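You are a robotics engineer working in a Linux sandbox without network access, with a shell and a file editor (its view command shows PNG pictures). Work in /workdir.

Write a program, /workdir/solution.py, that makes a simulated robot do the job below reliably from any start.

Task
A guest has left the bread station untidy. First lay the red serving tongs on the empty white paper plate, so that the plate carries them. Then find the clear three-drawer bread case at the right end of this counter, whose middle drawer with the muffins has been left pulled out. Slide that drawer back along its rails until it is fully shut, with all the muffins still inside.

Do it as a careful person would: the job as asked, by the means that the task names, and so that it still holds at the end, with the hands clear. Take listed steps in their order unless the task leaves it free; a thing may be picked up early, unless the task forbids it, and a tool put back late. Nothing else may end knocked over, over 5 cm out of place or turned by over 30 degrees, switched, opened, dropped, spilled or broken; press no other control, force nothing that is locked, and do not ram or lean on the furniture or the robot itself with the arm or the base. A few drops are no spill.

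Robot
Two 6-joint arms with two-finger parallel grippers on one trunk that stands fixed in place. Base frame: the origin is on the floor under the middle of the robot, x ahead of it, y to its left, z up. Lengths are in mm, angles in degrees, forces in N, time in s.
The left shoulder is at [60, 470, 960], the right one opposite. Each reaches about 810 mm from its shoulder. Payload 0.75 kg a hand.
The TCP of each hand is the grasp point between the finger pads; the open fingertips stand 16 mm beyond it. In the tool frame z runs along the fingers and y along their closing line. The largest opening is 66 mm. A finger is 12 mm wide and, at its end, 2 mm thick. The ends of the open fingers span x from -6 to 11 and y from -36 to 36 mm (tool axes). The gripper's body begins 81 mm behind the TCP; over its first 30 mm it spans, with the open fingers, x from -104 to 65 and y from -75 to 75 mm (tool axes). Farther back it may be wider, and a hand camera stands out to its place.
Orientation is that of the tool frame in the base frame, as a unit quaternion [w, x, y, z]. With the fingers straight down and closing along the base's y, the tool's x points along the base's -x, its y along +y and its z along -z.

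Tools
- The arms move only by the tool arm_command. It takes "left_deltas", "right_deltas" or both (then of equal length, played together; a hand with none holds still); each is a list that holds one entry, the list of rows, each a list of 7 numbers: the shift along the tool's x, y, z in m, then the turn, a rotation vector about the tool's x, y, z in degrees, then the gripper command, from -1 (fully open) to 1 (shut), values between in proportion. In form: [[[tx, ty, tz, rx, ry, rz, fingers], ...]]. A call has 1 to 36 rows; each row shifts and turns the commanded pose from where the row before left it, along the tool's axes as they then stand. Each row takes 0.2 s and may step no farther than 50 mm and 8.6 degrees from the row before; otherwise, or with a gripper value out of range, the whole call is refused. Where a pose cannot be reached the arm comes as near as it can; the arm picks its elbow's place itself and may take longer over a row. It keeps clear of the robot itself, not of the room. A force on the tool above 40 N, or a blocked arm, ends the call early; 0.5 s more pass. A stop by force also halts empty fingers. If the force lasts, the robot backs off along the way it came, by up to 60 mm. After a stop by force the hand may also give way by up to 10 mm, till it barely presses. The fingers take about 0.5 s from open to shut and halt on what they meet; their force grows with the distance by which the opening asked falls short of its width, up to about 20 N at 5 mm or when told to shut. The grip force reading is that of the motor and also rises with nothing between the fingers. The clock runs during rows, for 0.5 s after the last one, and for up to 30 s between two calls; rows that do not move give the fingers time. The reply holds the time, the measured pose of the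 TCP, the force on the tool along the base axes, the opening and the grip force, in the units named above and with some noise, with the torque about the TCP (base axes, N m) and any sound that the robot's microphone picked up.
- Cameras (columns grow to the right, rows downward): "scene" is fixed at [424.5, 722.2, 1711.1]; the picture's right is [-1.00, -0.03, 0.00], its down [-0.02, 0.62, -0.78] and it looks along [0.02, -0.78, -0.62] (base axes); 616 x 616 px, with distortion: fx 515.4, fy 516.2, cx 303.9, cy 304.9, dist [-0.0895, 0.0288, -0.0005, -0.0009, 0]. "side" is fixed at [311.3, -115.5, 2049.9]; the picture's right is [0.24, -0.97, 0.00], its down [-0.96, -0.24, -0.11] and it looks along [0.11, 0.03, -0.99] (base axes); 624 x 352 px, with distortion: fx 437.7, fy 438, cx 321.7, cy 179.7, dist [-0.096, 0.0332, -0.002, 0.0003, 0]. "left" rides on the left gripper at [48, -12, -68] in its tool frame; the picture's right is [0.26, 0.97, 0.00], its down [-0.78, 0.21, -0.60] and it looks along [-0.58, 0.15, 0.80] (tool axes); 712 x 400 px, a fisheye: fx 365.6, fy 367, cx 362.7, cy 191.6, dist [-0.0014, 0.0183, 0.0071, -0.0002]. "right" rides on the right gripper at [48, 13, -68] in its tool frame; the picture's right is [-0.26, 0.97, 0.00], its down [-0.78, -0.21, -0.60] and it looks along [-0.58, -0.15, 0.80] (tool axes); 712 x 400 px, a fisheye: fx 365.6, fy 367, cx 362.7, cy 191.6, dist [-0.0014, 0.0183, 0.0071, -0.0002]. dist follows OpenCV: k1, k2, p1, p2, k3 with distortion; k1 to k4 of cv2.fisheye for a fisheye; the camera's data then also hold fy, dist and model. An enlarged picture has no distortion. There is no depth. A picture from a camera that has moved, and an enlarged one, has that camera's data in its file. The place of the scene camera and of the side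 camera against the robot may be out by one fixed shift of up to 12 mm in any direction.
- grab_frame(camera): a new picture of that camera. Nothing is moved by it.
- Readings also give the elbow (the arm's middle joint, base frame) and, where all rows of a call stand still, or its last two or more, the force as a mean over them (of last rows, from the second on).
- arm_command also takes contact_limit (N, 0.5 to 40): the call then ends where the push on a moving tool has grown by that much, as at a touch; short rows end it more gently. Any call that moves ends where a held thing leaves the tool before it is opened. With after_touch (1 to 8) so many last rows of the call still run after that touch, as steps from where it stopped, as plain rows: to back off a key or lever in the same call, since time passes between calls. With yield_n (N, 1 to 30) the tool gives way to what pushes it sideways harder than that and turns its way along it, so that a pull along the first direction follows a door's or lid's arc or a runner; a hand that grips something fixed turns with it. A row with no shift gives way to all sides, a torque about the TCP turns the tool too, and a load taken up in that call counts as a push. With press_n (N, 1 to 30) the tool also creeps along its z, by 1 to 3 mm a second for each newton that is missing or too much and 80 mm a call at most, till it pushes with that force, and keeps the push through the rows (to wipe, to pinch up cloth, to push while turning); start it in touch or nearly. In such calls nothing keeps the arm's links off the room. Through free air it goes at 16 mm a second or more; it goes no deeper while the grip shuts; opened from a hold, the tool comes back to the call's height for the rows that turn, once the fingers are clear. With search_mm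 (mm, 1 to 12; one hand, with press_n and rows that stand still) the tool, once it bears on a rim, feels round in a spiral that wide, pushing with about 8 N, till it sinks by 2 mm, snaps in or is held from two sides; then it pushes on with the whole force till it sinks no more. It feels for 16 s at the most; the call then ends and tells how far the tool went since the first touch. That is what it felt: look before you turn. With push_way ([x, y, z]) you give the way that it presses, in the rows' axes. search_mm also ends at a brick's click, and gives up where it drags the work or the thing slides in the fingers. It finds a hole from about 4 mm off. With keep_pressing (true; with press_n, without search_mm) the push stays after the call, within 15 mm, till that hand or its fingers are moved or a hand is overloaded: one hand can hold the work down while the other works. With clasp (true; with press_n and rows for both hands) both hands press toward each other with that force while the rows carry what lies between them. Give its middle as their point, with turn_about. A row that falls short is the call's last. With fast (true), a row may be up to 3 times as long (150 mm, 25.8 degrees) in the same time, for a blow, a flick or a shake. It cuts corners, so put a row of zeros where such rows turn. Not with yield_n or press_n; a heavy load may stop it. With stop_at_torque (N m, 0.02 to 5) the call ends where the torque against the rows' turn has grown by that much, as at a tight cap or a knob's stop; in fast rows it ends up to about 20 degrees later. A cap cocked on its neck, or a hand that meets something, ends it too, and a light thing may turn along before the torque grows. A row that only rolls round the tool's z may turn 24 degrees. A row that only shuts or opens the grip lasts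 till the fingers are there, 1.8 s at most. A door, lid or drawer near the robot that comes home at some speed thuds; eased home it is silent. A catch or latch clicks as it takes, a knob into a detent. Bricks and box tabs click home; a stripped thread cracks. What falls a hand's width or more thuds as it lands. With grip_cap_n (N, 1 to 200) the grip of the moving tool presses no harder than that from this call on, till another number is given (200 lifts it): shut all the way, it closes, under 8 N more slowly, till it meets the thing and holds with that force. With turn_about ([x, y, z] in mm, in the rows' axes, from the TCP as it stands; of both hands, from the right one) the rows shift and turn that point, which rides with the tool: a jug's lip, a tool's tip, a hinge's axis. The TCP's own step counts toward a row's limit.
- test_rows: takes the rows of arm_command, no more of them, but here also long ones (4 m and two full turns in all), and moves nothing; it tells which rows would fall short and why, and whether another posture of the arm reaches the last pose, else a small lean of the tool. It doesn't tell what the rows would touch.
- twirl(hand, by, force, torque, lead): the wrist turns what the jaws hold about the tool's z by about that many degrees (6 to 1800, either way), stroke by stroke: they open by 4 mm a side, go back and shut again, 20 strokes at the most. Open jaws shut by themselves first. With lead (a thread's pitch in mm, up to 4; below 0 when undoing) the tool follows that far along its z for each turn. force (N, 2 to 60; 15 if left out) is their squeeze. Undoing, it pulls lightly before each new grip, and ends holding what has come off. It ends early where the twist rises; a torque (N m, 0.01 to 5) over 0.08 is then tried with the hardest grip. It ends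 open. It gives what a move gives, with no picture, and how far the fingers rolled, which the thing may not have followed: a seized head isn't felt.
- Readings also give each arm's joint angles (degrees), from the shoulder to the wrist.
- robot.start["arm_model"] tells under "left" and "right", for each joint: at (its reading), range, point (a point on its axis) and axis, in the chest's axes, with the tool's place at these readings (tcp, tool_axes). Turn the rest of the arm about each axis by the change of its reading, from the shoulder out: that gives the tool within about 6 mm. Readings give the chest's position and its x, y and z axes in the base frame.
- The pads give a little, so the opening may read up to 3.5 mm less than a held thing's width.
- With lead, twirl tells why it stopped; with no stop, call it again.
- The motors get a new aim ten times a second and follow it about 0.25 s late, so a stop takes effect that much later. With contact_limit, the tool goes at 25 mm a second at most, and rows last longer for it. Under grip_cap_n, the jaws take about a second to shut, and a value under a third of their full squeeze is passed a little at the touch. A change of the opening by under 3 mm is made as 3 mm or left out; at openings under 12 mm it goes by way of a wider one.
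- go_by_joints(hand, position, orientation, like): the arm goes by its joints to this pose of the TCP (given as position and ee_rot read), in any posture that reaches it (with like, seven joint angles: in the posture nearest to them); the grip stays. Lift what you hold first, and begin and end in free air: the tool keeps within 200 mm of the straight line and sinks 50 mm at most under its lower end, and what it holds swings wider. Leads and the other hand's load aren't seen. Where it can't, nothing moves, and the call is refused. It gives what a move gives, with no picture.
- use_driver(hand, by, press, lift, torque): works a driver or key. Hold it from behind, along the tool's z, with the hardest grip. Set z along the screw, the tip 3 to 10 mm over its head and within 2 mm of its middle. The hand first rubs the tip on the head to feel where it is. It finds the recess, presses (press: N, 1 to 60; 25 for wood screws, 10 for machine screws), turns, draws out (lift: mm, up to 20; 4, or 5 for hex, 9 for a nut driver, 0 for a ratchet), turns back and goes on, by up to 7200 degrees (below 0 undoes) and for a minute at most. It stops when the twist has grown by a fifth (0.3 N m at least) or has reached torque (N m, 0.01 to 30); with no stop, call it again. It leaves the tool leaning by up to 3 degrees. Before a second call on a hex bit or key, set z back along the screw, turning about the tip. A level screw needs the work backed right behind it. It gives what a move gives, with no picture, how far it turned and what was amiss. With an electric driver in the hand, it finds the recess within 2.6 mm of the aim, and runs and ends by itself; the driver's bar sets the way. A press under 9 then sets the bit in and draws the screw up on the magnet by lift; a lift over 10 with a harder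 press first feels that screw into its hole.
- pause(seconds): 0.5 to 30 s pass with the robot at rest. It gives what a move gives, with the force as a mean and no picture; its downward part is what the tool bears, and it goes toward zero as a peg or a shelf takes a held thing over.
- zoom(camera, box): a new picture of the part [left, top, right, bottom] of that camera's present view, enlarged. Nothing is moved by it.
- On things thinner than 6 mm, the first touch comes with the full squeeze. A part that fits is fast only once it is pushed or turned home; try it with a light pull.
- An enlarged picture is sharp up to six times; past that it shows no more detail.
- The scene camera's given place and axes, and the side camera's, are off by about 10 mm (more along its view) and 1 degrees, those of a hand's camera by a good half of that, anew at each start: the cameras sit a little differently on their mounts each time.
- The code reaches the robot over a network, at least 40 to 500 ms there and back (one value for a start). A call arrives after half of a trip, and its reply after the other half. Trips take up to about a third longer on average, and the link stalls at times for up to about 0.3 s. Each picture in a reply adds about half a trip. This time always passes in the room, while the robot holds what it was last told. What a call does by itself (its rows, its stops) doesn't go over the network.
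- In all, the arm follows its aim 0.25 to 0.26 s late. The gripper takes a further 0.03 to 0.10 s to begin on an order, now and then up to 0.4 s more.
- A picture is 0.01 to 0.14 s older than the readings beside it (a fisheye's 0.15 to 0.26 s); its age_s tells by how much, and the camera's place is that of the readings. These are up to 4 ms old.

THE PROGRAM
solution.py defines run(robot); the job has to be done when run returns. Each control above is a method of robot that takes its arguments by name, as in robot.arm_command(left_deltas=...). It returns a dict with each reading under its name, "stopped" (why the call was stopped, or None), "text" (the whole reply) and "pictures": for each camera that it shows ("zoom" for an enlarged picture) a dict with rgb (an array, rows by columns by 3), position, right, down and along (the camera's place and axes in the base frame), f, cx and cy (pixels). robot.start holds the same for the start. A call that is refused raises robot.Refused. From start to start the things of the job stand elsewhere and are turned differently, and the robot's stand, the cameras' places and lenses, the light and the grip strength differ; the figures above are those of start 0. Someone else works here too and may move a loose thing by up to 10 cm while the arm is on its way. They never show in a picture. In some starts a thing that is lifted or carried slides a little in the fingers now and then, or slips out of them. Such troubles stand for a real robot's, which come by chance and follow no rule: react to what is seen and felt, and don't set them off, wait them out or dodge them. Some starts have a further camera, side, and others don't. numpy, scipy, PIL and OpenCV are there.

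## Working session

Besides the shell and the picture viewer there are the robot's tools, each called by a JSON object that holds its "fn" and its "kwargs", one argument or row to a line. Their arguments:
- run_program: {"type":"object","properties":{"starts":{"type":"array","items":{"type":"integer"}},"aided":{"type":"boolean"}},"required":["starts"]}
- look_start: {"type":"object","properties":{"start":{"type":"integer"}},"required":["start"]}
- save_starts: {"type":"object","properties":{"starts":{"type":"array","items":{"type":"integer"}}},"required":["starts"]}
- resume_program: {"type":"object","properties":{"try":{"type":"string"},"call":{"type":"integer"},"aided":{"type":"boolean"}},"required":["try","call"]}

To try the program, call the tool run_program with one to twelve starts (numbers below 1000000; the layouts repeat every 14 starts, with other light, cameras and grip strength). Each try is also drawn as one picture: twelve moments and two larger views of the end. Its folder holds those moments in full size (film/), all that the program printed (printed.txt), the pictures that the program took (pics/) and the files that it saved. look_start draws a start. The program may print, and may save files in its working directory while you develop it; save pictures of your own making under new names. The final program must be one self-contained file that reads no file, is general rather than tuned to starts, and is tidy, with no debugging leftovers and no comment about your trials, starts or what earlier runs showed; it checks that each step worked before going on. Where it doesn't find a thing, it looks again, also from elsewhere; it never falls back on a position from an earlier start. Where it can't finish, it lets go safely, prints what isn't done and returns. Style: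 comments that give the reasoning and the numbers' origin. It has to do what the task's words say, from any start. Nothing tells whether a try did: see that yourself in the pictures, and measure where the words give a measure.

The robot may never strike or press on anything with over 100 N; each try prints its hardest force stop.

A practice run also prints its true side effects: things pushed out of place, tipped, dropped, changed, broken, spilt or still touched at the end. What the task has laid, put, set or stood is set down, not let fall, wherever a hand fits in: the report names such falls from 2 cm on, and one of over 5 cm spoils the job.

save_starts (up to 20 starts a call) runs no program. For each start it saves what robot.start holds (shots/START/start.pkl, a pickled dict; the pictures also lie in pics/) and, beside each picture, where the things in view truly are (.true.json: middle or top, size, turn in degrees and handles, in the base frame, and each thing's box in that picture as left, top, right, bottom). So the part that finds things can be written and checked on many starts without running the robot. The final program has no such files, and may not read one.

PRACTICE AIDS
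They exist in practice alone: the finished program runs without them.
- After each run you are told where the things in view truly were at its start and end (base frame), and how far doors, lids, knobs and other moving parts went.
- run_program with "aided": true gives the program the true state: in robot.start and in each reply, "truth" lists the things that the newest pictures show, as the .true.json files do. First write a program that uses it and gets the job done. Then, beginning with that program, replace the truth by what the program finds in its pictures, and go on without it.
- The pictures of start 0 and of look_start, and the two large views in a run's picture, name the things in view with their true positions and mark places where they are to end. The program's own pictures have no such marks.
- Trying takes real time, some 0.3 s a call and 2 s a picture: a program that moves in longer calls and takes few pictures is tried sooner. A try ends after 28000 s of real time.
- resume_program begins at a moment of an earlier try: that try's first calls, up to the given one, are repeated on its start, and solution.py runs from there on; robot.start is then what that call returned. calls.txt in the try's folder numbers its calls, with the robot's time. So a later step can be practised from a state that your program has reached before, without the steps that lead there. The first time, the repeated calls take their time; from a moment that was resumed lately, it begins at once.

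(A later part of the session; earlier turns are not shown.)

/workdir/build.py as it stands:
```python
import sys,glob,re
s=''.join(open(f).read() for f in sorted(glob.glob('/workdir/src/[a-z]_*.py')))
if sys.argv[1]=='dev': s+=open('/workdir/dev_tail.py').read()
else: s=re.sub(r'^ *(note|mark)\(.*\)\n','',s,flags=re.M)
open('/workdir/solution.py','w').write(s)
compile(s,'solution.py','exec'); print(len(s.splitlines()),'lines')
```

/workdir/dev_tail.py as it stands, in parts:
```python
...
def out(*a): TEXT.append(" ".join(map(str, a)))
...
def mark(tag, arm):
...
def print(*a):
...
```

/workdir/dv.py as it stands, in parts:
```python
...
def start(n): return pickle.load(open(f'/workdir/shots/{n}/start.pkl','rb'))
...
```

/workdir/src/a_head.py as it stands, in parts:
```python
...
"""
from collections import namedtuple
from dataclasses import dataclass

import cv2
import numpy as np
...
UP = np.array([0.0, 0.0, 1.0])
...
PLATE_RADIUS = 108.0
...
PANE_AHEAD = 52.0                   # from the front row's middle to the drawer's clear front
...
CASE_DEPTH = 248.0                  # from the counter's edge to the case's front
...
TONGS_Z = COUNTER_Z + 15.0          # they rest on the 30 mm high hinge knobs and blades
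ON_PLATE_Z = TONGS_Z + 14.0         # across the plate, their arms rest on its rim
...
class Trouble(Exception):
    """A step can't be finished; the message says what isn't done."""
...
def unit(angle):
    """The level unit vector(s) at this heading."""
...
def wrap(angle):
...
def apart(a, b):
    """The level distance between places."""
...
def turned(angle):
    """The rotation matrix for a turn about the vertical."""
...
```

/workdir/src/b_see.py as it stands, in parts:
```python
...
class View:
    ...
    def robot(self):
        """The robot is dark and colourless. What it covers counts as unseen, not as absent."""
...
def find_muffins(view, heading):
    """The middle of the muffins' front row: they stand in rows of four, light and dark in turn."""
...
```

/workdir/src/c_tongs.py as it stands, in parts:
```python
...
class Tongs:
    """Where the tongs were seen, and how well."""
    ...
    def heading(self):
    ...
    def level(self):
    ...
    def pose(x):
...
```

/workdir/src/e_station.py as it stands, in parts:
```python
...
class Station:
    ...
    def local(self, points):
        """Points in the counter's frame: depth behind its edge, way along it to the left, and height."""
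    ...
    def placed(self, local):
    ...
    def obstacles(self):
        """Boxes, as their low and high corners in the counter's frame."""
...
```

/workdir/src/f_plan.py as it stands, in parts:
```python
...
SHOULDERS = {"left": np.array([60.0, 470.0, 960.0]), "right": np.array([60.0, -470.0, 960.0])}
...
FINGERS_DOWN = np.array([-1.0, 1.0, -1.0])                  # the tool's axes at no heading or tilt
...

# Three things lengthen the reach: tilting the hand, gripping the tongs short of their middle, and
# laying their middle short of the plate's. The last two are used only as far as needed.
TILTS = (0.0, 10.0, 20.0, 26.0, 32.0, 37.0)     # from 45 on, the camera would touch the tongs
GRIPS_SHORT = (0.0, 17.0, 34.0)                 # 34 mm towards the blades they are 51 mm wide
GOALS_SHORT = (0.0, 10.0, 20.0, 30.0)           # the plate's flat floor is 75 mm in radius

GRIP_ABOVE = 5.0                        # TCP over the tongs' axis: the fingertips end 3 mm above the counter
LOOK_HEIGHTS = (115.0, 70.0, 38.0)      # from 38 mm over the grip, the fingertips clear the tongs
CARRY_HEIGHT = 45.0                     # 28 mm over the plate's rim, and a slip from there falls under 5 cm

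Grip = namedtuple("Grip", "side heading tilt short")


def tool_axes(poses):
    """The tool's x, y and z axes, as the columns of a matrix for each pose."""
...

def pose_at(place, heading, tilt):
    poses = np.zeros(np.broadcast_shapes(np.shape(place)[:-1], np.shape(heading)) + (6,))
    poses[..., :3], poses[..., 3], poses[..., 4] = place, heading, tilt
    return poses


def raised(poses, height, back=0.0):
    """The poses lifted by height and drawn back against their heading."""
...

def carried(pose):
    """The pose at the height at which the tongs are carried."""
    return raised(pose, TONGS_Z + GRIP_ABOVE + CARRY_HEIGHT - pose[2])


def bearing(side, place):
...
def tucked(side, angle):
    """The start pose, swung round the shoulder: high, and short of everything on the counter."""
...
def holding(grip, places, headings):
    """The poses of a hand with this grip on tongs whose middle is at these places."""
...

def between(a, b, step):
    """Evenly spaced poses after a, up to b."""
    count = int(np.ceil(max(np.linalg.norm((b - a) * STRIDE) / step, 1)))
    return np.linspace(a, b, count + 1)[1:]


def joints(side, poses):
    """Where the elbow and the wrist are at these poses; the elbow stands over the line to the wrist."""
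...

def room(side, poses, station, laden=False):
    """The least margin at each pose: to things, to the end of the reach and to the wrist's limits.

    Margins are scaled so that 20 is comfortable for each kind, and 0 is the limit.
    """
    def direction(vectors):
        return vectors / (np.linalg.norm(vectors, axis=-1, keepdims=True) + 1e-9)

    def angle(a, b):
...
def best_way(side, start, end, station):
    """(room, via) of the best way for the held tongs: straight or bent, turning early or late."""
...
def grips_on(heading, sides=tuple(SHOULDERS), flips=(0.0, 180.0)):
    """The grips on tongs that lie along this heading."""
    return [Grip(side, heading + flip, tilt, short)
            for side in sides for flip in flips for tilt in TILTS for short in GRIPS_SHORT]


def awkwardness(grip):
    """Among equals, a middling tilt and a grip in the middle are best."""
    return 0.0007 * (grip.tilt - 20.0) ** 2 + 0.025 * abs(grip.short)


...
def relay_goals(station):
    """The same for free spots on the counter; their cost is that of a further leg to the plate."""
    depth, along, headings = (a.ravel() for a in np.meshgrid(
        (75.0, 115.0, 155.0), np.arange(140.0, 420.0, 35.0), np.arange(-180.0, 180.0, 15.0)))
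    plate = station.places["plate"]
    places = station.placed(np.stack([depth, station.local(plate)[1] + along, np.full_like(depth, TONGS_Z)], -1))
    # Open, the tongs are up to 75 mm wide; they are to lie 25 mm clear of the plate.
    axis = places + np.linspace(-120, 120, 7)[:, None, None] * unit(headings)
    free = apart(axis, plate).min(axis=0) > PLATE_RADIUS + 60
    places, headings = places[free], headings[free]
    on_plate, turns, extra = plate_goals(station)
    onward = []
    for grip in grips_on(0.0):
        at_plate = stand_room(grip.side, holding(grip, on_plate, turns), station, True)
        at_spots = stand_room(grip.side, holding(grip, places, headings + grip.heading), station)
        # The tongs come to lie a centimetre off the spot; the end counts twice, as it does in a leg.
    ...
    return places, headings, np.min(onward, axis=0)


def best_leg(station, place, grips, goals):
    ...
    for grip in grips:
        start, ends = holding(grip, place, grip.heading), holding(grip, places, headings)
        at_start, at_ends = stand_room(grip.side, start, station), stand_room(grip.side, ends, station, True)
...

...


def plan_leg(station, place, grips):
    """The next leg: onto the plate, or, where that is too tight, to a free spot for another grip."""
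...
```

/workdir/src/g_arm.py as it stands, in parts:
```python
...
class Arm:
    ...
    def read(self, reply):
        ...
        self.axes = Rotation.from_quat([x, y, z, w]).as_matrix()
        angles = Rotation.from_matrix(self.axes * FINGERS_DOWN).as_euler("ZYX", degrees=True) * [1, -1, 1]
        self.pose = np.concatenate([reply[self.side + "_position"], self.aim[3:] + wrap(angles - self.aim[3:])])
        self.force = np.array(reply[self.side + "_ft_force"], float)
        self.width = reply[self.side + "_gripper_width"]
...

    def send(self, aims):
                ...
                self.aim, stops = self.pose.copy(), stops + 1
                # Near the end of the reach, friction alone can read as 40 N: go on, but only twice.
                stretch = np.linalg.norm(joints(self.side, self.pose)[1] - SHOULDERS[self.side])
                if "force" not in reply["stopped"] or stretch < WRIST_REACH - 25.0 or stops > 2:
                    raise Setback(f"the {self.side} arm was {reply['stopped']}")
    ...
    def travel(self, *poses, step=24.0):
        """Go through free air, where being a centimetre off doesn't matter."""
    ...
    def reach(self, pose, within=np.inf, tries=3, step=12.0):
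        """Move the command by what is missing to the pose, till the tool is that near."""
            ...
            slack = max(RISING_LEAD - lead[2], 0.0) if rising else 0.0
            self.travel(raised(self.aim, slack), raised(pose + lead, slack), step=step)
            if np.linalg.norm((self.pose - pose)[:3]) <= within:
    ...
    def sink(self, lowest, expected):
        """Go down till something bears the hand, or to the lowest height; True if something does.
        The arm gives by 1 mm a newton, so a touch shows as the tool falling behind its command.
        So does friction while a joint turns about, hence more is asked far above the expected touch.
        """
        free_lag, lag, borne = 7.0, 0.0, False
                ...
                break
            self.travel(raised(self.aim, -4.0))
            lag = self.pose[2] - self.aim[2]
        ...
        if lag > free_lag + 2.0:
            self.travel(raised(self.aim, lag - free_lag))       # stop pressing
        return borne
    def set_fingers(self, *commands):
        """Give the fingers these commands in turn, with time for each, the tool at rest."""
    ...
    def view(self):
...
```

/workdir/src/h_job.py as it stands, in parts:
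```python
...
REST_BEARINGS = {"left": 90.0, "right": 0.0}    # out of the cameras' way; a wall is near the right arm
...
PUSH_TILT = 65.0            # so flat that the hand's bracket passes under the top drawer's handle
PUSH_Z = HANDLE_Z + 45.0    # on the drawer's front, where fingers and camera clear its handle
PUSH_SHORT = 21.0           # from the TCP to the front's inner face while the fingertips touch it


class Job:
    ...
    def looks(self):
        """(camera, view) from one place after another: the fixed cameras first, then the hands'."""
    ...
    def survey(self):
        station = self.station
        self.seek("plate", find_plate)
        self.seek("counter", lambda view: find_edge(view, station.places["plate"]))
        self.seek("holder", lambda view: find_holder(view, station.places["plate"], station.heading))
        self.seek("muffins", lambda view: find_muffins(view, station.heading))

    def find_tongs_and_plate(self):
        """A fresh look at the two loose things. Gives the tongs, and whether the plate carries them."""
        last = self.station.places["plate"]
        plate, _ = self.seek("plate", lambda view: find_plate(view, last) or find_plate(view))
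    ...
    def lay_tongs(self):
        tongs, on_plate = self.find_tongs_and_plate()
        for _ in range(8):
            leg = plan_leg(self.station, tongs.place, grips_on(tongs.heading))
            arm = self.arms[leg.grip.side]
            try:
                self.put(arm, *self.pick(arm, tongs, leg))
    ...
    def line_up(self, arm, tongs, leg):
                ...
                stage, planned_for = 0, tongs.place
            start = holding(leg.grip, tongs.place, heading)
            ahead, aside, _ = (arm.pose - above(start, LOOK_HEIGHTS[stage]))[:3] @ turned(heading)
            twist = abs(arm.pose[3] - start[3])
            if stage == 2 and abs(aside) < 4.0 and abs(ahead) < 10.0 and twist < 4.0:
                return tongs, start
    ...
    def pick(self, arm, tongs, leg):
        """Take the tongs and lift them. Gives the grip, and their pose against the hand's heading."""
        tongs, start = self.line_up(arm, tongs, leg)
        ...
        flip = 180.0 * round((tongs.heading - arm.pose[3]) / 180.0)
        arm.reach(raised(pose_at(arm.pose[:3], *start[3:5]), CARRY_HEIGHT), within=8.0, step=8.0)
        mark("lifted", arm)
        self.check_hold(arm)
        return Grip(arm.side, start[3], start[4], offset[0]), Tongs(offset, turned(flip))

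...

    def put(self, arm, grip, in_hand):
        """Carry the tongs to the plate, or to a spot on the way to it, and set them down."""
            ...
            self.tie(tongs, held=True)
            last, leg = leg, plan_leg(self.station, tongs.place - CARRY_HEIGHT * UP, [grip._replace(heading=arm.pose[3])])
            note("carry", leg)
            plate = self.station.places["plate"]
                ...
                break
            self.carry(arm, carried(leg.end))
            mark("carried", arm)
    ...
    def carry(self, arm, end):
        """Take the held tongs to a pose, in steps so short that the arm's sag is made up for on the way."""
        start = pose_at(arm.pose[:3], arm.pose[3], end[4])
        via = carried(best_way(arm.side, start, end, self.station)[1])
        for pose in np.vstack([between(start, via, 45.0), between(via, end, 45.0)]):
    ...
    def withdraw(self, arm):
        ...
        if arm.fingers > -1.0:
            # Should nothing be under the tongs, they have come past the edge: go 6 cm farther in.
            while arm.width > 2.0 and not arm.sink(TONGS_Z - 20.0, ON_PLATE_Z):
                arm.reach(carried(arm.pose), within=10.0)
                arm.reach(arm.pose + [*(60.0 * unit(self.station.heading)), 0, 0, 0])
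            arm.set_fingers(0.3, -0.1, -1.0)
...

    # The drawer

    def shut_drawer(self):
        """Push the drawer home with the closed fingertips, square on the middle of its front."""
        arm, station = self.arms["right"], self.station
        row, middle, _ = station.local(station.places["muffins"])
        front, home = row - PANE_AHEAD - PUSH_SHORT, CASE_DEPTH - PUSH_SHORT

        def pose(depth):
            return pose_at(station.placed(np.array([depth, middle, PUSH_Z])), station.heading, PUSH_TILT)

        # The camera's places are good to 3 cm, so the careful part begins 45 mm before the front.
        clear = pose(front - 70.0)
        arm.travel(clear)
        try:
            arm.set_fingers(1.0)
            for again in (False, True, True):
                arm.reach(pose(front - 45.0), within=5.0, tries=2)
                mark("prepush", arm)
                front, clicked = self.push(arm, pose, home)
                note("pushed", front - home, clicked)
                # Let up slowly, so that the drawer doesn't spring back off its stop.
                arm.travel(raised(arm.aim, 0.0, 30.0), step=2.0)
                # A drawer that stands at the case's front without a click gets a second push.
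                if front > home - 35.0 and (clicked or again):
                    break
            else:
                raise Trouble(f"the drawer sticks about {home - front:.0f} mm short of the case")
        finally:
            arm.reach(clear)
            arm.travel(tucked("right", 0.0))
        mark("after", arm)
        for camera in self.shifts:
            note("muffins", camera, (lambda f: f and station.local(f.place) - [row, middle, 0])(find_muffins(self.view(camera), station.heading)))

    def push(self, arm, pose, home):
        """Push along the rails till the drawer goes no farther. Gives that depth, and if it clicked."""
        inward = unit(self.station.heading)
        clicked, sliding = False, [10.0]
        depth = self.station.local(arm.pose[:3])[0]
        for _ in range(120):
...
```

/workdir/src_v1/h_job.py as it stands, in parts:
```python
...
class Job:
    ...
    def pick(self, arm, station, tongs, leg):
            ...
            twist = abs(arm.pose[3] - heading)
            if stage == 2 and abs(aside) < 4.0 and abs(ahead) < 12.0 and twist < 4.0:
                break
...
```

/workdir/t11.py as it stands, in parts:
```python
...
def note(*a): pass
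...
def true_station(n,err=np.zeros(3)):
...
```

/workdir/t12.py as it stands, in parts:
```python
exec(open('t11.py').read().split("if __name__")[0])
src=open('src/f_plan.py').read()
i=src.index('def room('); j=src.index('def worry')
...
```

```bash
cd /workdir && rm -rf src_v2 && cp -r src src_v2 && python3 - <<'EOF'
import re
def sub(f, a, b, n=1):
    s=open(f).read(); assert s.count(a)>=1,(f,a); assert n!=1 or s.count(a)==1,(f,a,s.count(a)); open(f,'w').write(s.replace(a,b))
P='src/f_plan.py'
sub(P,'''# Three things lengthen the reach: tilting the hand, gripping the tongs short of their middle, and
# laying their middle short of the plate's. The last two are used only as far as needed.
TILTS = (0.0, 10.0, 20.0, 26.0, 32.0, 37.0)     # from 45 on, the camera would touch the tongs
GRIPS_SHORT = (0.0, 17.0, 34.0)                 # 34 mm towards the blades they are 51 mm wide
GOALS_SHORT = (0.0, 10.0, 20.0, 30.0)           # the plate's flat floor is 75 mm in radius
''','''# Tilting the hand lengthens the reach. So do gripping the tongs short of their middle, gripping them
# askew, and laying their middle short of the plate's; these are used only as far as needed.
TILTS = (0.0, 10.0, 20.0, 26.0, 32.0, 37.0)     # from 45 on, the camera would touch the tongs
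# (short, skew): 17 mm towards the blades, or 10 degrees, use up 4 of the 20 mm to spare in the hand.
GRIP_STYLES = ((0, 0), (17, 0), (34, 0), (0, 10), (17, 10), (34, 10), (0, 18), (17, 18))
GOALS_SHORT = (0.0, 10.0, 20.0, 30.0)           # the plate's flat floor is 75 mm in radius
''')
sub(P,'''CARRY_HEIGHT = 45.0                     # 28 mm over the plate's rim, and a slip from there falls under 5 cm

Grip = namedtuple("Grip", "side heading tilt short")
''','''CARRY_HEIGHT = 39.0                     # 22 mm over the plate's rim; a slip from there falls under 5 cm

Grip = namedtuple("Grip", "side heading tilt short skew")
''')
sub(P,'''def pose_at(place, heading, tilt):''','''def pose_of(place, axes, near):
    """The pose with these tool axes; its angles are those nearest to another pose's."""
    angles = Rotation.from_matrix(axes * FINGERS_DOWN).as_euler("ZYX", degrees=True) * [1, -1, 1]
    return np.concatenate([place, near[3:] + wrap(angles - near[3:])])


def pose_at(place, heading, tilt):''')
sub(P,'''def carried(pose):
    """The pose at the height at which the tongs are carried."""
    return raised(pose, TONGS_Z + GRIP_ABOVE + CARRY_HEIGHT - pose[2])
''','''def carried(pose, level=TONGS_Z + GRIP_ABOVE + CARRY_HEIGHT):
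    """The pose on the level at which the tongs are carried."""
    return raised(pose, level - pose[2])
''')
sub(P,'''def between(a, b, step):''','''def taking(grip, places, headings):
    """The same before the fingers close, which turns the tongs into line with a hand that is askew."""
    poses = holding(grip, places, headings)
    poses[..., 3] += np.clip(bearing(grip.side, poses) - poses[..., 3], -grip.skew, grip.skew)
    return poses


def between(a, b, step):''')
sub(P,'''def room(side, poses, station, laden=False):''','''def nodded(side, pose, height):
    """The pose lifted by the shoulder alone, with the other joints at rest."""
    span, outward = pose[:3] - SHOULDERS[side], bearing(side, joints(side, pose)[1])
    turn = Rotation.from_rotvec(unit(outward - 90.0) * height / (span @ unit(outward))).as_matrix()
    return pose_of(SHOULDERS[side] + turn @ span, turn @ tool_axes(pose), pose)


def room(side, poses, station, laden=False):''')
sub(P,'''    return [Grip(side, heading + flip, tilt, short)
            for side in sides for flip in flips for tilt in TILTS for short in GRIPS_SHORT]
''','''    return [Grip(side, heading + flip, tilt, *style)
            for side in sides for flip in flips for tilt in TILTS for style in GRIP_STYLES]
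''')
sub(P,'''    """Among equals, a middling tilt and a grip in the middle are best."""
    return 0.0007 * (grip.tilt - 20.0) ** 2 + 0.025 * abs(grip.short)
''','''    """Among equals, a middling tilt and a straight grip in the middle are best."""
    tightness = abs(grip.short) / 17.0 + grip.skew / 10.0
    return 0.0007 * (grip.tilt - 20.0) ** 2 + 0.3 * tightness + 0.06 * tightness ** 2
''')
sub(P,'''    for grip in grips_on(0.0):
        at_plate''','''    for grip in (grip for grip in grips_on(0.0) if not grip.skew):
        at_plate''')
sub(P,"start, ends = holding(grip, place, grip.heading), holding","start, ends = taking(grip, place, grip.heading), holding")
A='src/g_arm.py'
sub(A,'''        angles = Rotation.from_matrix(self.axes * FINGERS_DOWN).as_euler("ZYX", degrees=True) * [1, -1, 1]
        self.pose = np.concatenate([reply[self.side + "_position"], self.aim[3:] + wrap(angles - self.aim[3:])])
''','''        self.pose = pose_of(reply[self.side + "_position"], self.axes, self.aim)
''')
sub(A,"self.travel(raised(self.aim, slack), raised(pose + lead, slack), step=step)","self.travel(nodded(self.side, self.aim, slack), nodded(self.side, pose + lead, slack), step=step)")
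sub(A,'''        So does friction while a joint turns about, hence more is asked far above the expected touch.
''','''        Only the shoulder moves, so that no other joint's friction blurs that. The shoulder's own has
        to be taken up first, hence more lag is asked for far above the expected touch.
''')
sub(A,"self.travel(raised(self.aim, -4.0))","self.travel(nodded(self.side, self.aim, -4.0))")
sub(A,"self.travel(raised(self.aim, lag - free_lag))       # stop pressing","self.travel(nodded(self.side, self.aim, lag - free_lag))    # stop pressing")
EOF
export OMP_NUM_THREADS=1 OPENBLAS_NUM_THREADS=1
python3 t15.py 10 4 5 7 > o1.txt & python3 t11.py > o2.txt; wait; cat o1.txt o2.txt
```

```text
4 [115. 299.] -106 22/102 17/75 22/157 22/142 10/191 22/96 6/47 13/74 22/157 22/180
5 [ 95. 267.] 61 17/56 4/42 12/103 10/191 21/144 10/204 13/41 14/61 10/175 13/160
7 [132. 212.] 179 3/3 r10/10 r4/4 r10/44 r8/60 r10/39 r7/12 r10/45 r10/41 r2/2
0 left plate=1 cost 1.18 margin 6 tilt 37 short 0 off 0 [533. 264. 885.  15.] [483. 172. -70.] [516.  -1. 899. -70.] g 65 w 6 e 20 1.6s
1 left plate=1 cost 1.25 margin 2 tilt 26 short 0 off 0 [511. 205. 885.  24.] [454. 136. -60.] [498.  18. 899. -60.] g 49 w 2 e 18 6.7s
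2 left plate=1 cost 1.43 margin 10 tilt 37 short 17 off 10 [592. 201. 885.  -6.] [530. 141. -60.] [551.  27. 899. -60.] g 63 w 10 e 17 1.5s
3 left plate=1 cost 0.84 margin 17 tilt 32 short 0 off 10 [430. 279. 882. -36.] [439. 169. -70.] [457. -37. 899. -70.] g 17 w 25 e 22 1.4s
4 left plate=1 cost 0.56 margin 22 tilt 32 short 0 off 0 [ 497.  286.  885. -108.] [ 497.  286. -108.] [481. -13. 899. -70.] g 30 w 26 e 22 1.4s
5 left plate=1 cost 1.46 margin 17 tilt 37 short 0 off 20 [ 494.  225.  885. -116.] [ 494.  225. -116.] [512. -23. 899. -60.] g 17 w 20 e 17 1.4s
6 left plate=1 cost 1.42 margin 3 tilt 32 short 0 off 0 [501. 301. 885.  40.] [435. 196.  -6.] [490.  22. 899. -90.] g 48 w 3 e 16 6.8s
7 right plate=1 cost 2.87 margin 6 tilt 37 short 17 off 0 [513.  11. 885.  12.] [513.  11.  12.] [ 477. -208.  899.   30.] g 6 w 10 e 13 1.4s
8 left plate=1 cost 0.92 margin 10 tilt 32 short 0 off 0 [524. 194. 885. -27.] [453. 117. -60.] [488. -25. 899. -60.] g 45 w 10 e 14 1.4s
9 left plate=1 cost 0.35 margin 27 tilt 26 short 0 off 0 [471. 307. 885. -38.] [446. 210. -70.] [482.  29. 899. -70.] g 55 w 27 e 29 1.3s
10 left plate=1 cost 1.34 margin 13 tilt 37 short 17 off 10 [514. 193. 885. -48.] [503. 109. -70.] [482. -47. 899. -70.] g 36 w 16 e 13 1.4s
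11 left plate=1 cost 0.41 margin 25 tilt 20 short 0 off 0 [ 452.  261.  885. -123.] [ 459.  183. -104.] [473.  38. 899. -70.] g 33 w 26 e 25 1.4s
12 left plate=1 cost 0.78 margin 10 tilt 32 short 0 off 0 [497. 244. 885. -26.] [500. 161. -60.] [506.   7. 899. -60.] g 30 w 10 e 25 1.4s
13 left plate=1 cost 1.02 margin 15 tilt 37 short 0 off 10 [481. 271. 885. -98.] [481. 271. -98.] [524. -10. 899. -60.] g 50 w 15 e 15 1.4s
```

```bash
cd /workdir && cat > sub.py <<'EOF'
def sub(f, a, b, n=1):
    s=open(f).read(); assert s.count(a)==n,(f,a,s.count(a)); open(f,'w').write(s.replace(a,b))
H,B,C,D,E,P,A,J=['src/%s.py'%k for k in 'a_head b_see c_tongs d_mount e_station f_plan g_arm h_job'.split()]
EOF
python3 - <<'EOF'
from sub import *
sub(J,"start = holding(leg.grip, tongs.place, heading)","start = taking(leg.grip, tongs.place, heading)")
sub(J,"abs(ahead) < 10.0 and twist","abs(ahead) < 12.0 and twist")
sub(J,'''"""Take the tongs and lift them. Gives the grip, and their pose against the hand's heading."""''',
 '''"""Take the tongs and lift them. Gives the grip, their pose in the hand, and the hand's level."""''')
sub(J,'''        arm.reach(raised(pose_at(arm.pose[:3], *start[3:5]), CARRY_HEIGHT), within=8.0, step=8.0)
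''','''        lifted = raised(pose_at(arm.pose[:3], *start[3:5]), CARRY_HEIGHT)
        arm.reach(lifted, within=8.0, step=8.0)
''')
sub(J,"return Grip(arm.side, start[3], start[4], offset[0]), Tongs(offset, turned(flip))","return Grip(arm.side, start[3], start[4], offset[0], 0.0), Tongs(offset, turned(flip)), lifted[2]")
sub(J,"def put(self, arm, grip, in_hand):","def put(self, arm, grip, in_hand, level):")
sub(J,'''            last, leg = leg, plan_leg(self.station, tongs.place - CARRY_HEIGHT * UP, [grip._replace(heading=arm.pose[3])])
''','''            grip = grip._replace(heading=arm.pose[3])
            last, leg = leg, plan_leg(self.station, tongs.place - CARRY_HEIGHT * UP, [grip])
''')
sub(J,"self.carry(arm, carried(leg.end))","self.carry(arm, carried(leg.end, level))")
sub(J,"via = carried(best_way(arm.side, start, end, self.station)[1])","via = carried(best_way(arm.side, start, end, self.station)[1], end[2])")
sub(J,'''            # Should nothing be under the tongs, they have come past the edge: go 6 cm farther in.
            while arm.width > 2.0 and not arm.sink(TONGS_Z - 20.0, ON_PLATE_Z):
                arm.reach(carried(arm.pose), within=10.0)
''','''            for _ in range(3):
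                if arm.width < 2.0 or arm.sink(TONGS_Z - 20.0, ON_PLATE_Z):
                    break
                # With nothing under them, the tongs have come past the edge: go 6 cm farther in.
                arm.reach(carried(arm.pose), within=10.0)
''')
sub(A,"go on, but only twice.","go on, three times at most.")
sub(A,"or stops > 2:","or stops > 3:")
s=open(J).read()
i=s.index("    # The drawer\n")
s=s[:i]+'''    # The drawer

    def shut_drawer(self):
        """Push the drawer home, and make sure by feel, by ear and by eye that it stays there."""
        for again in (False, True, True):
            gap, clicked = self.push_drawer()
            # In the shut case the muffins are mostly hidden; where they show, they must be well inside.
            for camera in self.shifts:
                row = find_muffins(self.view(camera), self.station.heading)
                if row:
                    gap = max(gap, CASE_DEPTH + PANE_AHEAD - self.station.local(row.place)[0])
            note("gap", gap, clicked)
            # A drawer that has stopped at the case's front without a click gets a second push.
            if gap < DEPTH_DOUBT and (clicked or again):
                return
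        raise Trouble(f"the drawer stays about {gap:.0f} mm out")

    def push_drawer(self):
        """Push with the shut fingertips, square on the middle of the drawer's front.

        Gives how far short of the case's front it stopped, and whether its catch clicked.
        """
        arm, station = self.arms["right"], self.station
        row, middle, _ = station.local(station.places["muffins"])
        front, home = row - PANE_AHEAD - PUSH_SHORT, CASE_DEPTH - PUSH_SHORT

        def pose(depth):
            return pose_at(station.placed(np.array([depth, middle, PUSH_Z])), station.heading, PUSH_TILT)

        clear = pose(front - 2 * DEPTH_DOUBT)
        arm.travel(clear)
        try:
            arm.set_fingers(1.0)
            arm.reach(pose(front - DEPTH_DOUBT - 10.0), within=5.0, tries=2)
            mark("prepush", arm)
            clicked = self.push(arm, pose, home)
            gap = home - station.local(arm.pose[:3])[0]
            note("pushed", gap, clicked)
            # Let up slowly, so that the drawer doesn't spring back off its stop.
            arm.travel(raised(arm.aim, 0.0, 30.0), step=2.0)
        finally:
            arm.reach(clear)
            arm.travel(tucked("right", REST_BEARINGS["right"]))
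            arm.set_fingers(-1.0)
        return gap, clicked

    def push(self, arm, pose, home):
        """Push along the rails till the drawer goes no farther. Tells whether it clicked."""
        inward = unit(self.station.heading)
        clicked, force, sliding = False, 0.0, [10.0]
        depth = self.station.local(arm.pose[:3])[0]
        for _ in range(150):
            # Short steps ease it home. Against the stop, each millimetre adds up to 5 N.
            step = 1.5 if clicked or force > 24.0 else 3.0 if depth > home - DEPTH_DOUBT - 10.0 else 10.0
            # Each step also mends a millimetre of the hand's drift off its line.
            mended = arm.aim + np.clip(pose(depth) - arm.pose, -1.0, 1.0)
            try:
                arm.travel(raised(mended, 0.0, -step), step=5.0)
            except Setback:
                return clicked or "click" in arm.heard
            before, depth = depth, self.station.local(arm.pose[:3])[0]
            force = -arm.force @ inward
            clicked |= "click" in arm.heard
            if depth - before > 0.6 * step:
                sliding.append(force)
            # Once the catch has clicked, 8 N over the sliding force presses the drawer onto its stop.
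            # Otherwise go on to just under the arm's own stop: 25 N for the drawer, and the friction.
            elif force > (min(np.median(sliding[-5:]) + 8.0, 36.0) if clicked else 36.0):
                break
        return clicked


def run(robot):
    job = Job(robot)
    undone = ["the tongs aren't on the plate", "the drawer isn't shut"]
    try:
        job.survey()
        job.lay_tongs()
        undone = undone[1:]
        job.shut_drawer()
        # Someone may have moved the tongs or the plate meanwhile; if not, this only looks.
        undone = ["the tongs haven't stayed on the plate"]
        job.lay_tongs()
    except (Trouble, robot.Refused) as trouble:
        print(f"Not done: {' and '.join(undone)}, because {trouble}.")
    else:
        print("Done: the tongs lie on the plate and the drawer is shut.")
'''
open(J,'w').write(s)
sub(J,'''        tongs, on_plate = self.find_tongs_and_plate()
        for _ in range(8):
            leg = plan_leg(self.station, tongs.place, grips_on(tongs.heading))
''','''        """Handle the tongs, leg by leg and afresh after each setback, till they are seen on the plate."""
        for tries in count():
            tongs, on_plate = self.find_tongs_and_plate()
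            if on_plate:
                return
            if tries == 10:
                raise Trouble("too many tries at the tongs went wrong")
            leg = plan_leg(self.station, tongs.place, grips_on(tongs.heading))
''')
sub(J,'''            tongs, on_plate = self.find_tongs_and_plate()
            if on_plate:
                return
        raise Trouble("too many tries at the tongs went wrong")
''','')
sub(H,"from dataclasses import dataclass\n","from dataclasses import dataclass\nimport itertools\n")
sub(J,"for tries in count():","for tries in itertools.count():")
sub(H,"from collections import namedtuple\nfrom dataclasses import dataclass\nimport itertools\n","import itertools\nfrom collections import namedtuple\nfrom dataclasses import dataclass\n")
EOF
for s in 6 2 5 8 9 10 11 12 13; do echo == $s; grep -B3 -A7 click runs/008_start$s/trace.txt | cut -c1-110 | grep -v "^##\|^@@\|pic" | awk '{$1="";$2="";$3="";print}' | sed 's/ w 0.0//' | head -9 | tr '\n' '|'; echo; done
```

```text
== 6
   2 [ 635.4 -318.6 1140.5] F [-18. -6. -7.] D7.4|   2 [ 638.1 -318.5 1140.1] F [-17. -6. -5.] D4.4|   2 [ 641.1 -318.1 1140.1] F [-18. -7. -8.] D1.3|   2 [ 642.9 -318.1 1140.1] F [-24. -7. -7.] D-0.0 ['heard: click']|   2 [ 643. -318.6 1140.1] F [-6. -2. -2.] ['stopped in row 2 (right hand): the force on the t|   16 [ 618.5 -321.3 1129.1] F [19. 6. 4.]|   18 [ 426.5 -337.5 1159.3] F [12. 4. 5.]|   13 [ 297.2 -470.2 1155.8] F [ -9. 2. -11.]|
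== 2
   2 [ 663.6 -356.9 1140.3] F [-21. -5. -6.] D10.0|   2 [ 666.3 -356.9 1140.3] F [-20. -4. -5.] D7.2|   2 [ 669.1 -357.1 1140.2] F [-20. -5. -7.] D4.4|   2 [ 672.9 -357.6 1140.3] F [-21. -7. -7.] D0.5 ['heard: click']|   2 [ 673.8 -357.3 1140.2] F [-33. -7. -9.] D-0.0|   17 [ 654.6 -359.4 1122.8] F [22. 6. 5.]|   19 [ 451.9 -351.8 1155.8] F [14. 5. 5.]|   13 [ 298.2 -468.9 1157.8] F [-10. 1. -13.]|
== 5
   2 [ 643.2 -404.5 1140.5] F [-19. -2. -6.] D14.0|   2 [ 645.8 -404.5 1140.5] F [-20. -4. -8.] D11.3|   2 [ 649. -404.2 1140.3] F [-19. -4. -7.] D8.2|   2 [ 653.1 -403.9 1140.1] F [-19. -3. -8.] D0.6 ['heard: click']|   2 [ 656.3 -405.5 1140. ] F [-18. -3. -8.]|   2 [ 657.5 -405.2 1140. ] F [-29. -5. -9.] D-0.0|   17 [ 637.7 -405.3 1126.8] F [20. 3. 5.]|   19 [ 431.5 -411.4 1156.5] F [13. 2. 5.]|   12 [ 296.8 -465.9 1156.8] F [ -9. 0. -11.]|
== 8
   2 [ 594.2 -351. 1140.2] F [-19. -6. -8.] D10.4|   2 [ 598.1 -350.9 1140.3] F [-18. -6. -8.] D6.8|   2 [ 601.2 -350.9 1140.4] F [-17. -6. -7.] D3.4|   2 [ 603.6 -351.5 1140.6] F [-18. -6. -8.] D1.1 ['heard: click']|   3 [ 605.3 -351.3 1140. ] F [-21. -4. -1.] D-0.0|   2 [ 605.3 -351.3 1140. ] F [-36. -8. -9.]|   16 [ 588.2 -349.9 1130.2] F [17. 5. 2.]|   19 [ 388.4 -348.7 1152.6] F [12. 7. 6.]|   12 [ 297.8 -469.2 1157.8] F [-10. 1. -12.]|
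== 9
   2 [ 588.8 -311.4 1141.2] F [-16. -7. -4.] D10.2|   2 [ 591.3 -311.3 1140.9] F [-15. -6. -0.] D7.5|   2 [ 595.1 -310.7 1140. ] F [-15. -6. -5.] D3.8|   2 [ 597.9 -310.6 1139.9] F [-15. -6. -1.] D0.8 ['heard: click']|   2 [ 599.3 -310.6 1140.1] F [-22. -4. -4.] D-0.0|   2 [ 599.8 -310.4 1140. ] F [-36. -10. -9.]|   16 [ 582.9 -311.9 1128.3] F [17. 7. 3.]|   19 [ 386.4 -312.2 1151.5] F [11. 7. 3.]|   13 [ 298.2 -468.3 1157.4] F [ -8. 1. -11.]|
== 10
   2 [ 561.3 -441.6 1140.6] F [-17. -2. -6.] D16.9|   2 [ 563.8 -441.9 1140.3] F [-15. -2. -3.] D14.5|   2 [ 566.3 -442. 1140.4] F [-16. -0. -6.] D11.9|   3 [ 570.7 -442.5 1141. ] F [-14. -3. -7.] D-0.0 ['heard: click']|   2 [ 573.9 -442.2 1140.9] F [-15. -2. -7.]|   2 [ 576.4 -443.5 1140. ] F [-16. -2. -5.]|   2 [ 578.5 -443.2 1142.2] F [-20. -3. -9.]|   2 [ 579. -443.1 1142. ] F [-34. -3. -9.]|   17 [ 560.7 -442.2 1133.2] F [17. 1. 4.]|
== 11
   2 [ 592.1 -287.3 1140.6] F [-17. -8. -6.] D13.7|   2 [ 595.6 -287.1 1140.4] F [-18. -7. -6.] D9.8|   2 [ 599. -286. 1141.9] F [-16. -8. -8.] D6.7|   2 [ 601. -287.2 1140. ] F [-15. -7. -4.] D0.5 ['heard: click']|   2 [ 603.6 -287.3 1142. ] F [-15. -7. -6.]|   2 [ 606. -286.7 1142.6] F [-17. -6. -5.] D-0.0|   2 [ 606.5 -286.7 1142.2] F [-29. -10. -4.]|   16 [ 588.5 -286.9 1130. ] F [17. 8. 4.]|   20 [ 380.3 -301.5 1152.5] F [11. 7. 6.]|
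== 12
   2 [ 655.1 -359.1 1141.1] F [-20. -5. -6.] D14.6|   2 [ 657.7 -358.5 1140.4] F [-18. -2. -5.] D11.9|   2 [ 661.7 -358. 1140.6] F [-19. -5. -7.] D8.0|   2 [ 666.2 -358.2 1140.3] F [-18. -5. -7.] D0.4 ['heard: click']|   2 [ 668.6 -358.7 1140.9] F [-19. -6. -7.]|   2 [ 670. -356.8 1139.8] F [-28. -5. -10.] D-0.0|   16 [ 650.2 -359.5 1126. ] F [20. 3. 5.]|   19 [ 451.8 -384.9 1156.3] F [12. 1. 4.]|   12 [ 300.7 -470.8 1157.7] F [ -9. 1. -12.]|
== 13
   2 [ 631.8 -376.9 1141.2] F [-18. -2. -5.] D15.8|   2 [ 636. -376.8 1141.2] F [-18. -4. -7.] D11.6|   2 [ 638.9 -377.2 1141.1] F [-17. -4. -6.] D8.6|   2 [ 642.2 -377.7 1140.2] F [-18. -3. -8.] D-0.0 ['heard: click']|   2 [ 645.3 -376.8 1141.2] F [-17. -4. -8.]|   2 [ 647.6 -376.4 1140.4] F [-15. -3. -3.]|   2 [ 648. -376.4 1140.2] F [-32. -6. -9.]|   17 [ 628.5 -378.9 1128.5] F [18. 5. 5.]|   19 [ 429.9 -374.2 1157.1] F [12. 3. 5.]|
```

```bash
cd /workdir && python3 - <<'EOF'
from sub import *
sub(J,'''        for again in (False, True, True):
            gap, clicked = self.push_drawer()
            # In the shut case the muffins are mostly hidden; where they show, they must be well inside.
            for camera in self.shifts:
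                row = find_muffins(self.view(camera), self.station.heading)
                if row:
                    gap = max(gap, CASE_DEPTH + PANE_AHEAD - self.station.local(row.place)[0])
''','''        station = self.station
        camera = station.cameras["muffins"]
        for again in (False, True, True):
            gap, clicked = self.push_drawer()
            # In the shut case the muffins are mostly hidden; where they show, they must be well inside.
            row = camera in self.shifts and find_muffins(self.view(camera), station.heading)
            if row:
                gap = max(gap, CASE_DEPTH + PANE_AHEAD - station.local(row.place)[0])
''')
sub(J,'''while the fingertips touch it
''','''while the fingertips touch it
DEPTH_DOUBT = 35.0          # a fixed camera and the arm may differ this much on where the drawer is
''')
EOF
cat > t17.py <<'EOF'
from t11 import *
for n in map(int,sys.argv[2:]):
    rng=np.random.default_rng(n); st,t=true_station(n); out=[]
    L0=plan_leg(st,t.place,grips_on(t.heading)); p0=st.places['plate'].copy()
    ax=t.place+np.linspace(-125,150,12)[:,None]*unit(t.heading); w=np.linspace(10,38,12)
    k=0
    while k<int(sys.argv[1]):
        p=p0+rng.uniform(50,100)*unit(rng.uniform(0,360)); loc=st.local(p)
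        if loc[0]<80 or (apart(ax,p)-w).min()<PLATE_RADIUS: continue
        if any(np.linalg.norm(np.maximum(np.maximum(lo-loc,loc-hi),0))<PLATE_RADIUS for lo,hi in st.obstacles()): continue
        k+=1; st.places['plate']=p
        g=L0.grip._replace(heading=L0.start[3],skew=0)
        L=plan_leg(st,L0.goal*[1,1,0]+[0,0,TONGS_Z],[g._replace(heading=L0.end[3])]); s='%s:%s%d'%((loc-st.local(p0))[:2].astype(int).tolist(),'' if L.onto_plate else 'r',L.margin)
        for j in range(2):
          if not L.onto_plate:
            L=plan_leg(st,L.goal,grips_on(L.end[3])); s+='>%s%s%d'%(L.grip.side[0].upper(),'' if L.onto_plate else 'r',L.margin)
        out.append(s)
    print(n,L0.grip.side,' '.join(out),flush=True)
EOF
export OMP_NUM_THREADS=1 OPENBLAS_NUM_THREADS=1
python3 t17.py 6 0 1 2 3 4 5 6 > o1.txt & python3 t17.py 6 7 8 9 10 11 12 13 > o2.txt; wait; cat o1.txt o2.txt
```

```text
0 left [-11, 81]:23 [-9, -79]:10 [-9, -55]:18 [-29, 70]:23 [4, 89]:23 [21, 66]:23
1 left [-21, -95]:r19>L20 [-3, -75]:r19>L26 [-20, -79]:r19>L17 [-14, -67]:8 [1, -62]:r19>L19 [0, -89]:r19>L16
2 left [-19, 59]:17 [-9, -79]:0 [-24, -69]:7 [-15, 49]:17 [-15, 48]:17 [13, 55]:17
3 left [4, 54]:25 [-22, 81]:25 [-25, 59]:25 [-13, -49]:6 [-3, -64]:r25>L11 [16, 84]:25
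4 left [-30, -67]:18 [-14, -51]:11 [-18, -74]:6 [-1, -68]:10 [3, -69]:6 [-30, -91]:9
5 left [-20, -53]:0 [10, 74]:19 [-22, -50]:3 [-19, -66]:r19>L12 [-21, -97]:r-4>R6 [-10, -79]:r19>L7
6 left [-25, 75]:18 [-5, 98]:18 [9, 52]:18 [-22, -44]:18 [5, 57]:18 [2, 99]:18
7 right [-16, 62]:6 [-4, 74]:6 [2, -81]:r6>R2 [-1, 72]:6 [-1, 70]:6 [-26, -75]:r6>R8
8 left [-2, 61]:13 [-15, 66]:13 [13, 79]:13 [-27, 49]:13 [-13, -71]:r13>L13 [-17, -96]:r13>L12
9 left [-21, 90]:29 [-18, -63]:14 [-3, -64]:14 [8, 56]:29 [-30, -81]:9 [12, 64]:29
10 left [3, -57]:-1 [-23, -62]:11 [-5, 57]:16 [-5, 56]:16 [1, -72]:r5>R0 [-26, -79]:0
11 left [-30, -66]:12 [-13, -63]:9 [-10, -67]:5 [-2, -95]:r26>L21 [-4, -66]:11 [-17, -57]:16
12 left [16, 65]:25 [4, 55]:25 [-2, -56]:14 [-23, 66]:25 [3, -58]:9 [-24, -92]:r25>L24
13 left [-3, -87]:r14>L11 [-7, -86]:r14>L14 [-28, -66]:9 [0, -68]:r14>L13 [-16, -62]:5 [-25, -94]:r14>L9
```

```bash
cd /workdir && sed -i 's/^MARK_PICS = .*/MARK_PICS = ("carried",)/' dev_tail.py && python3 build.py dev
```

```text
1261 lines
```

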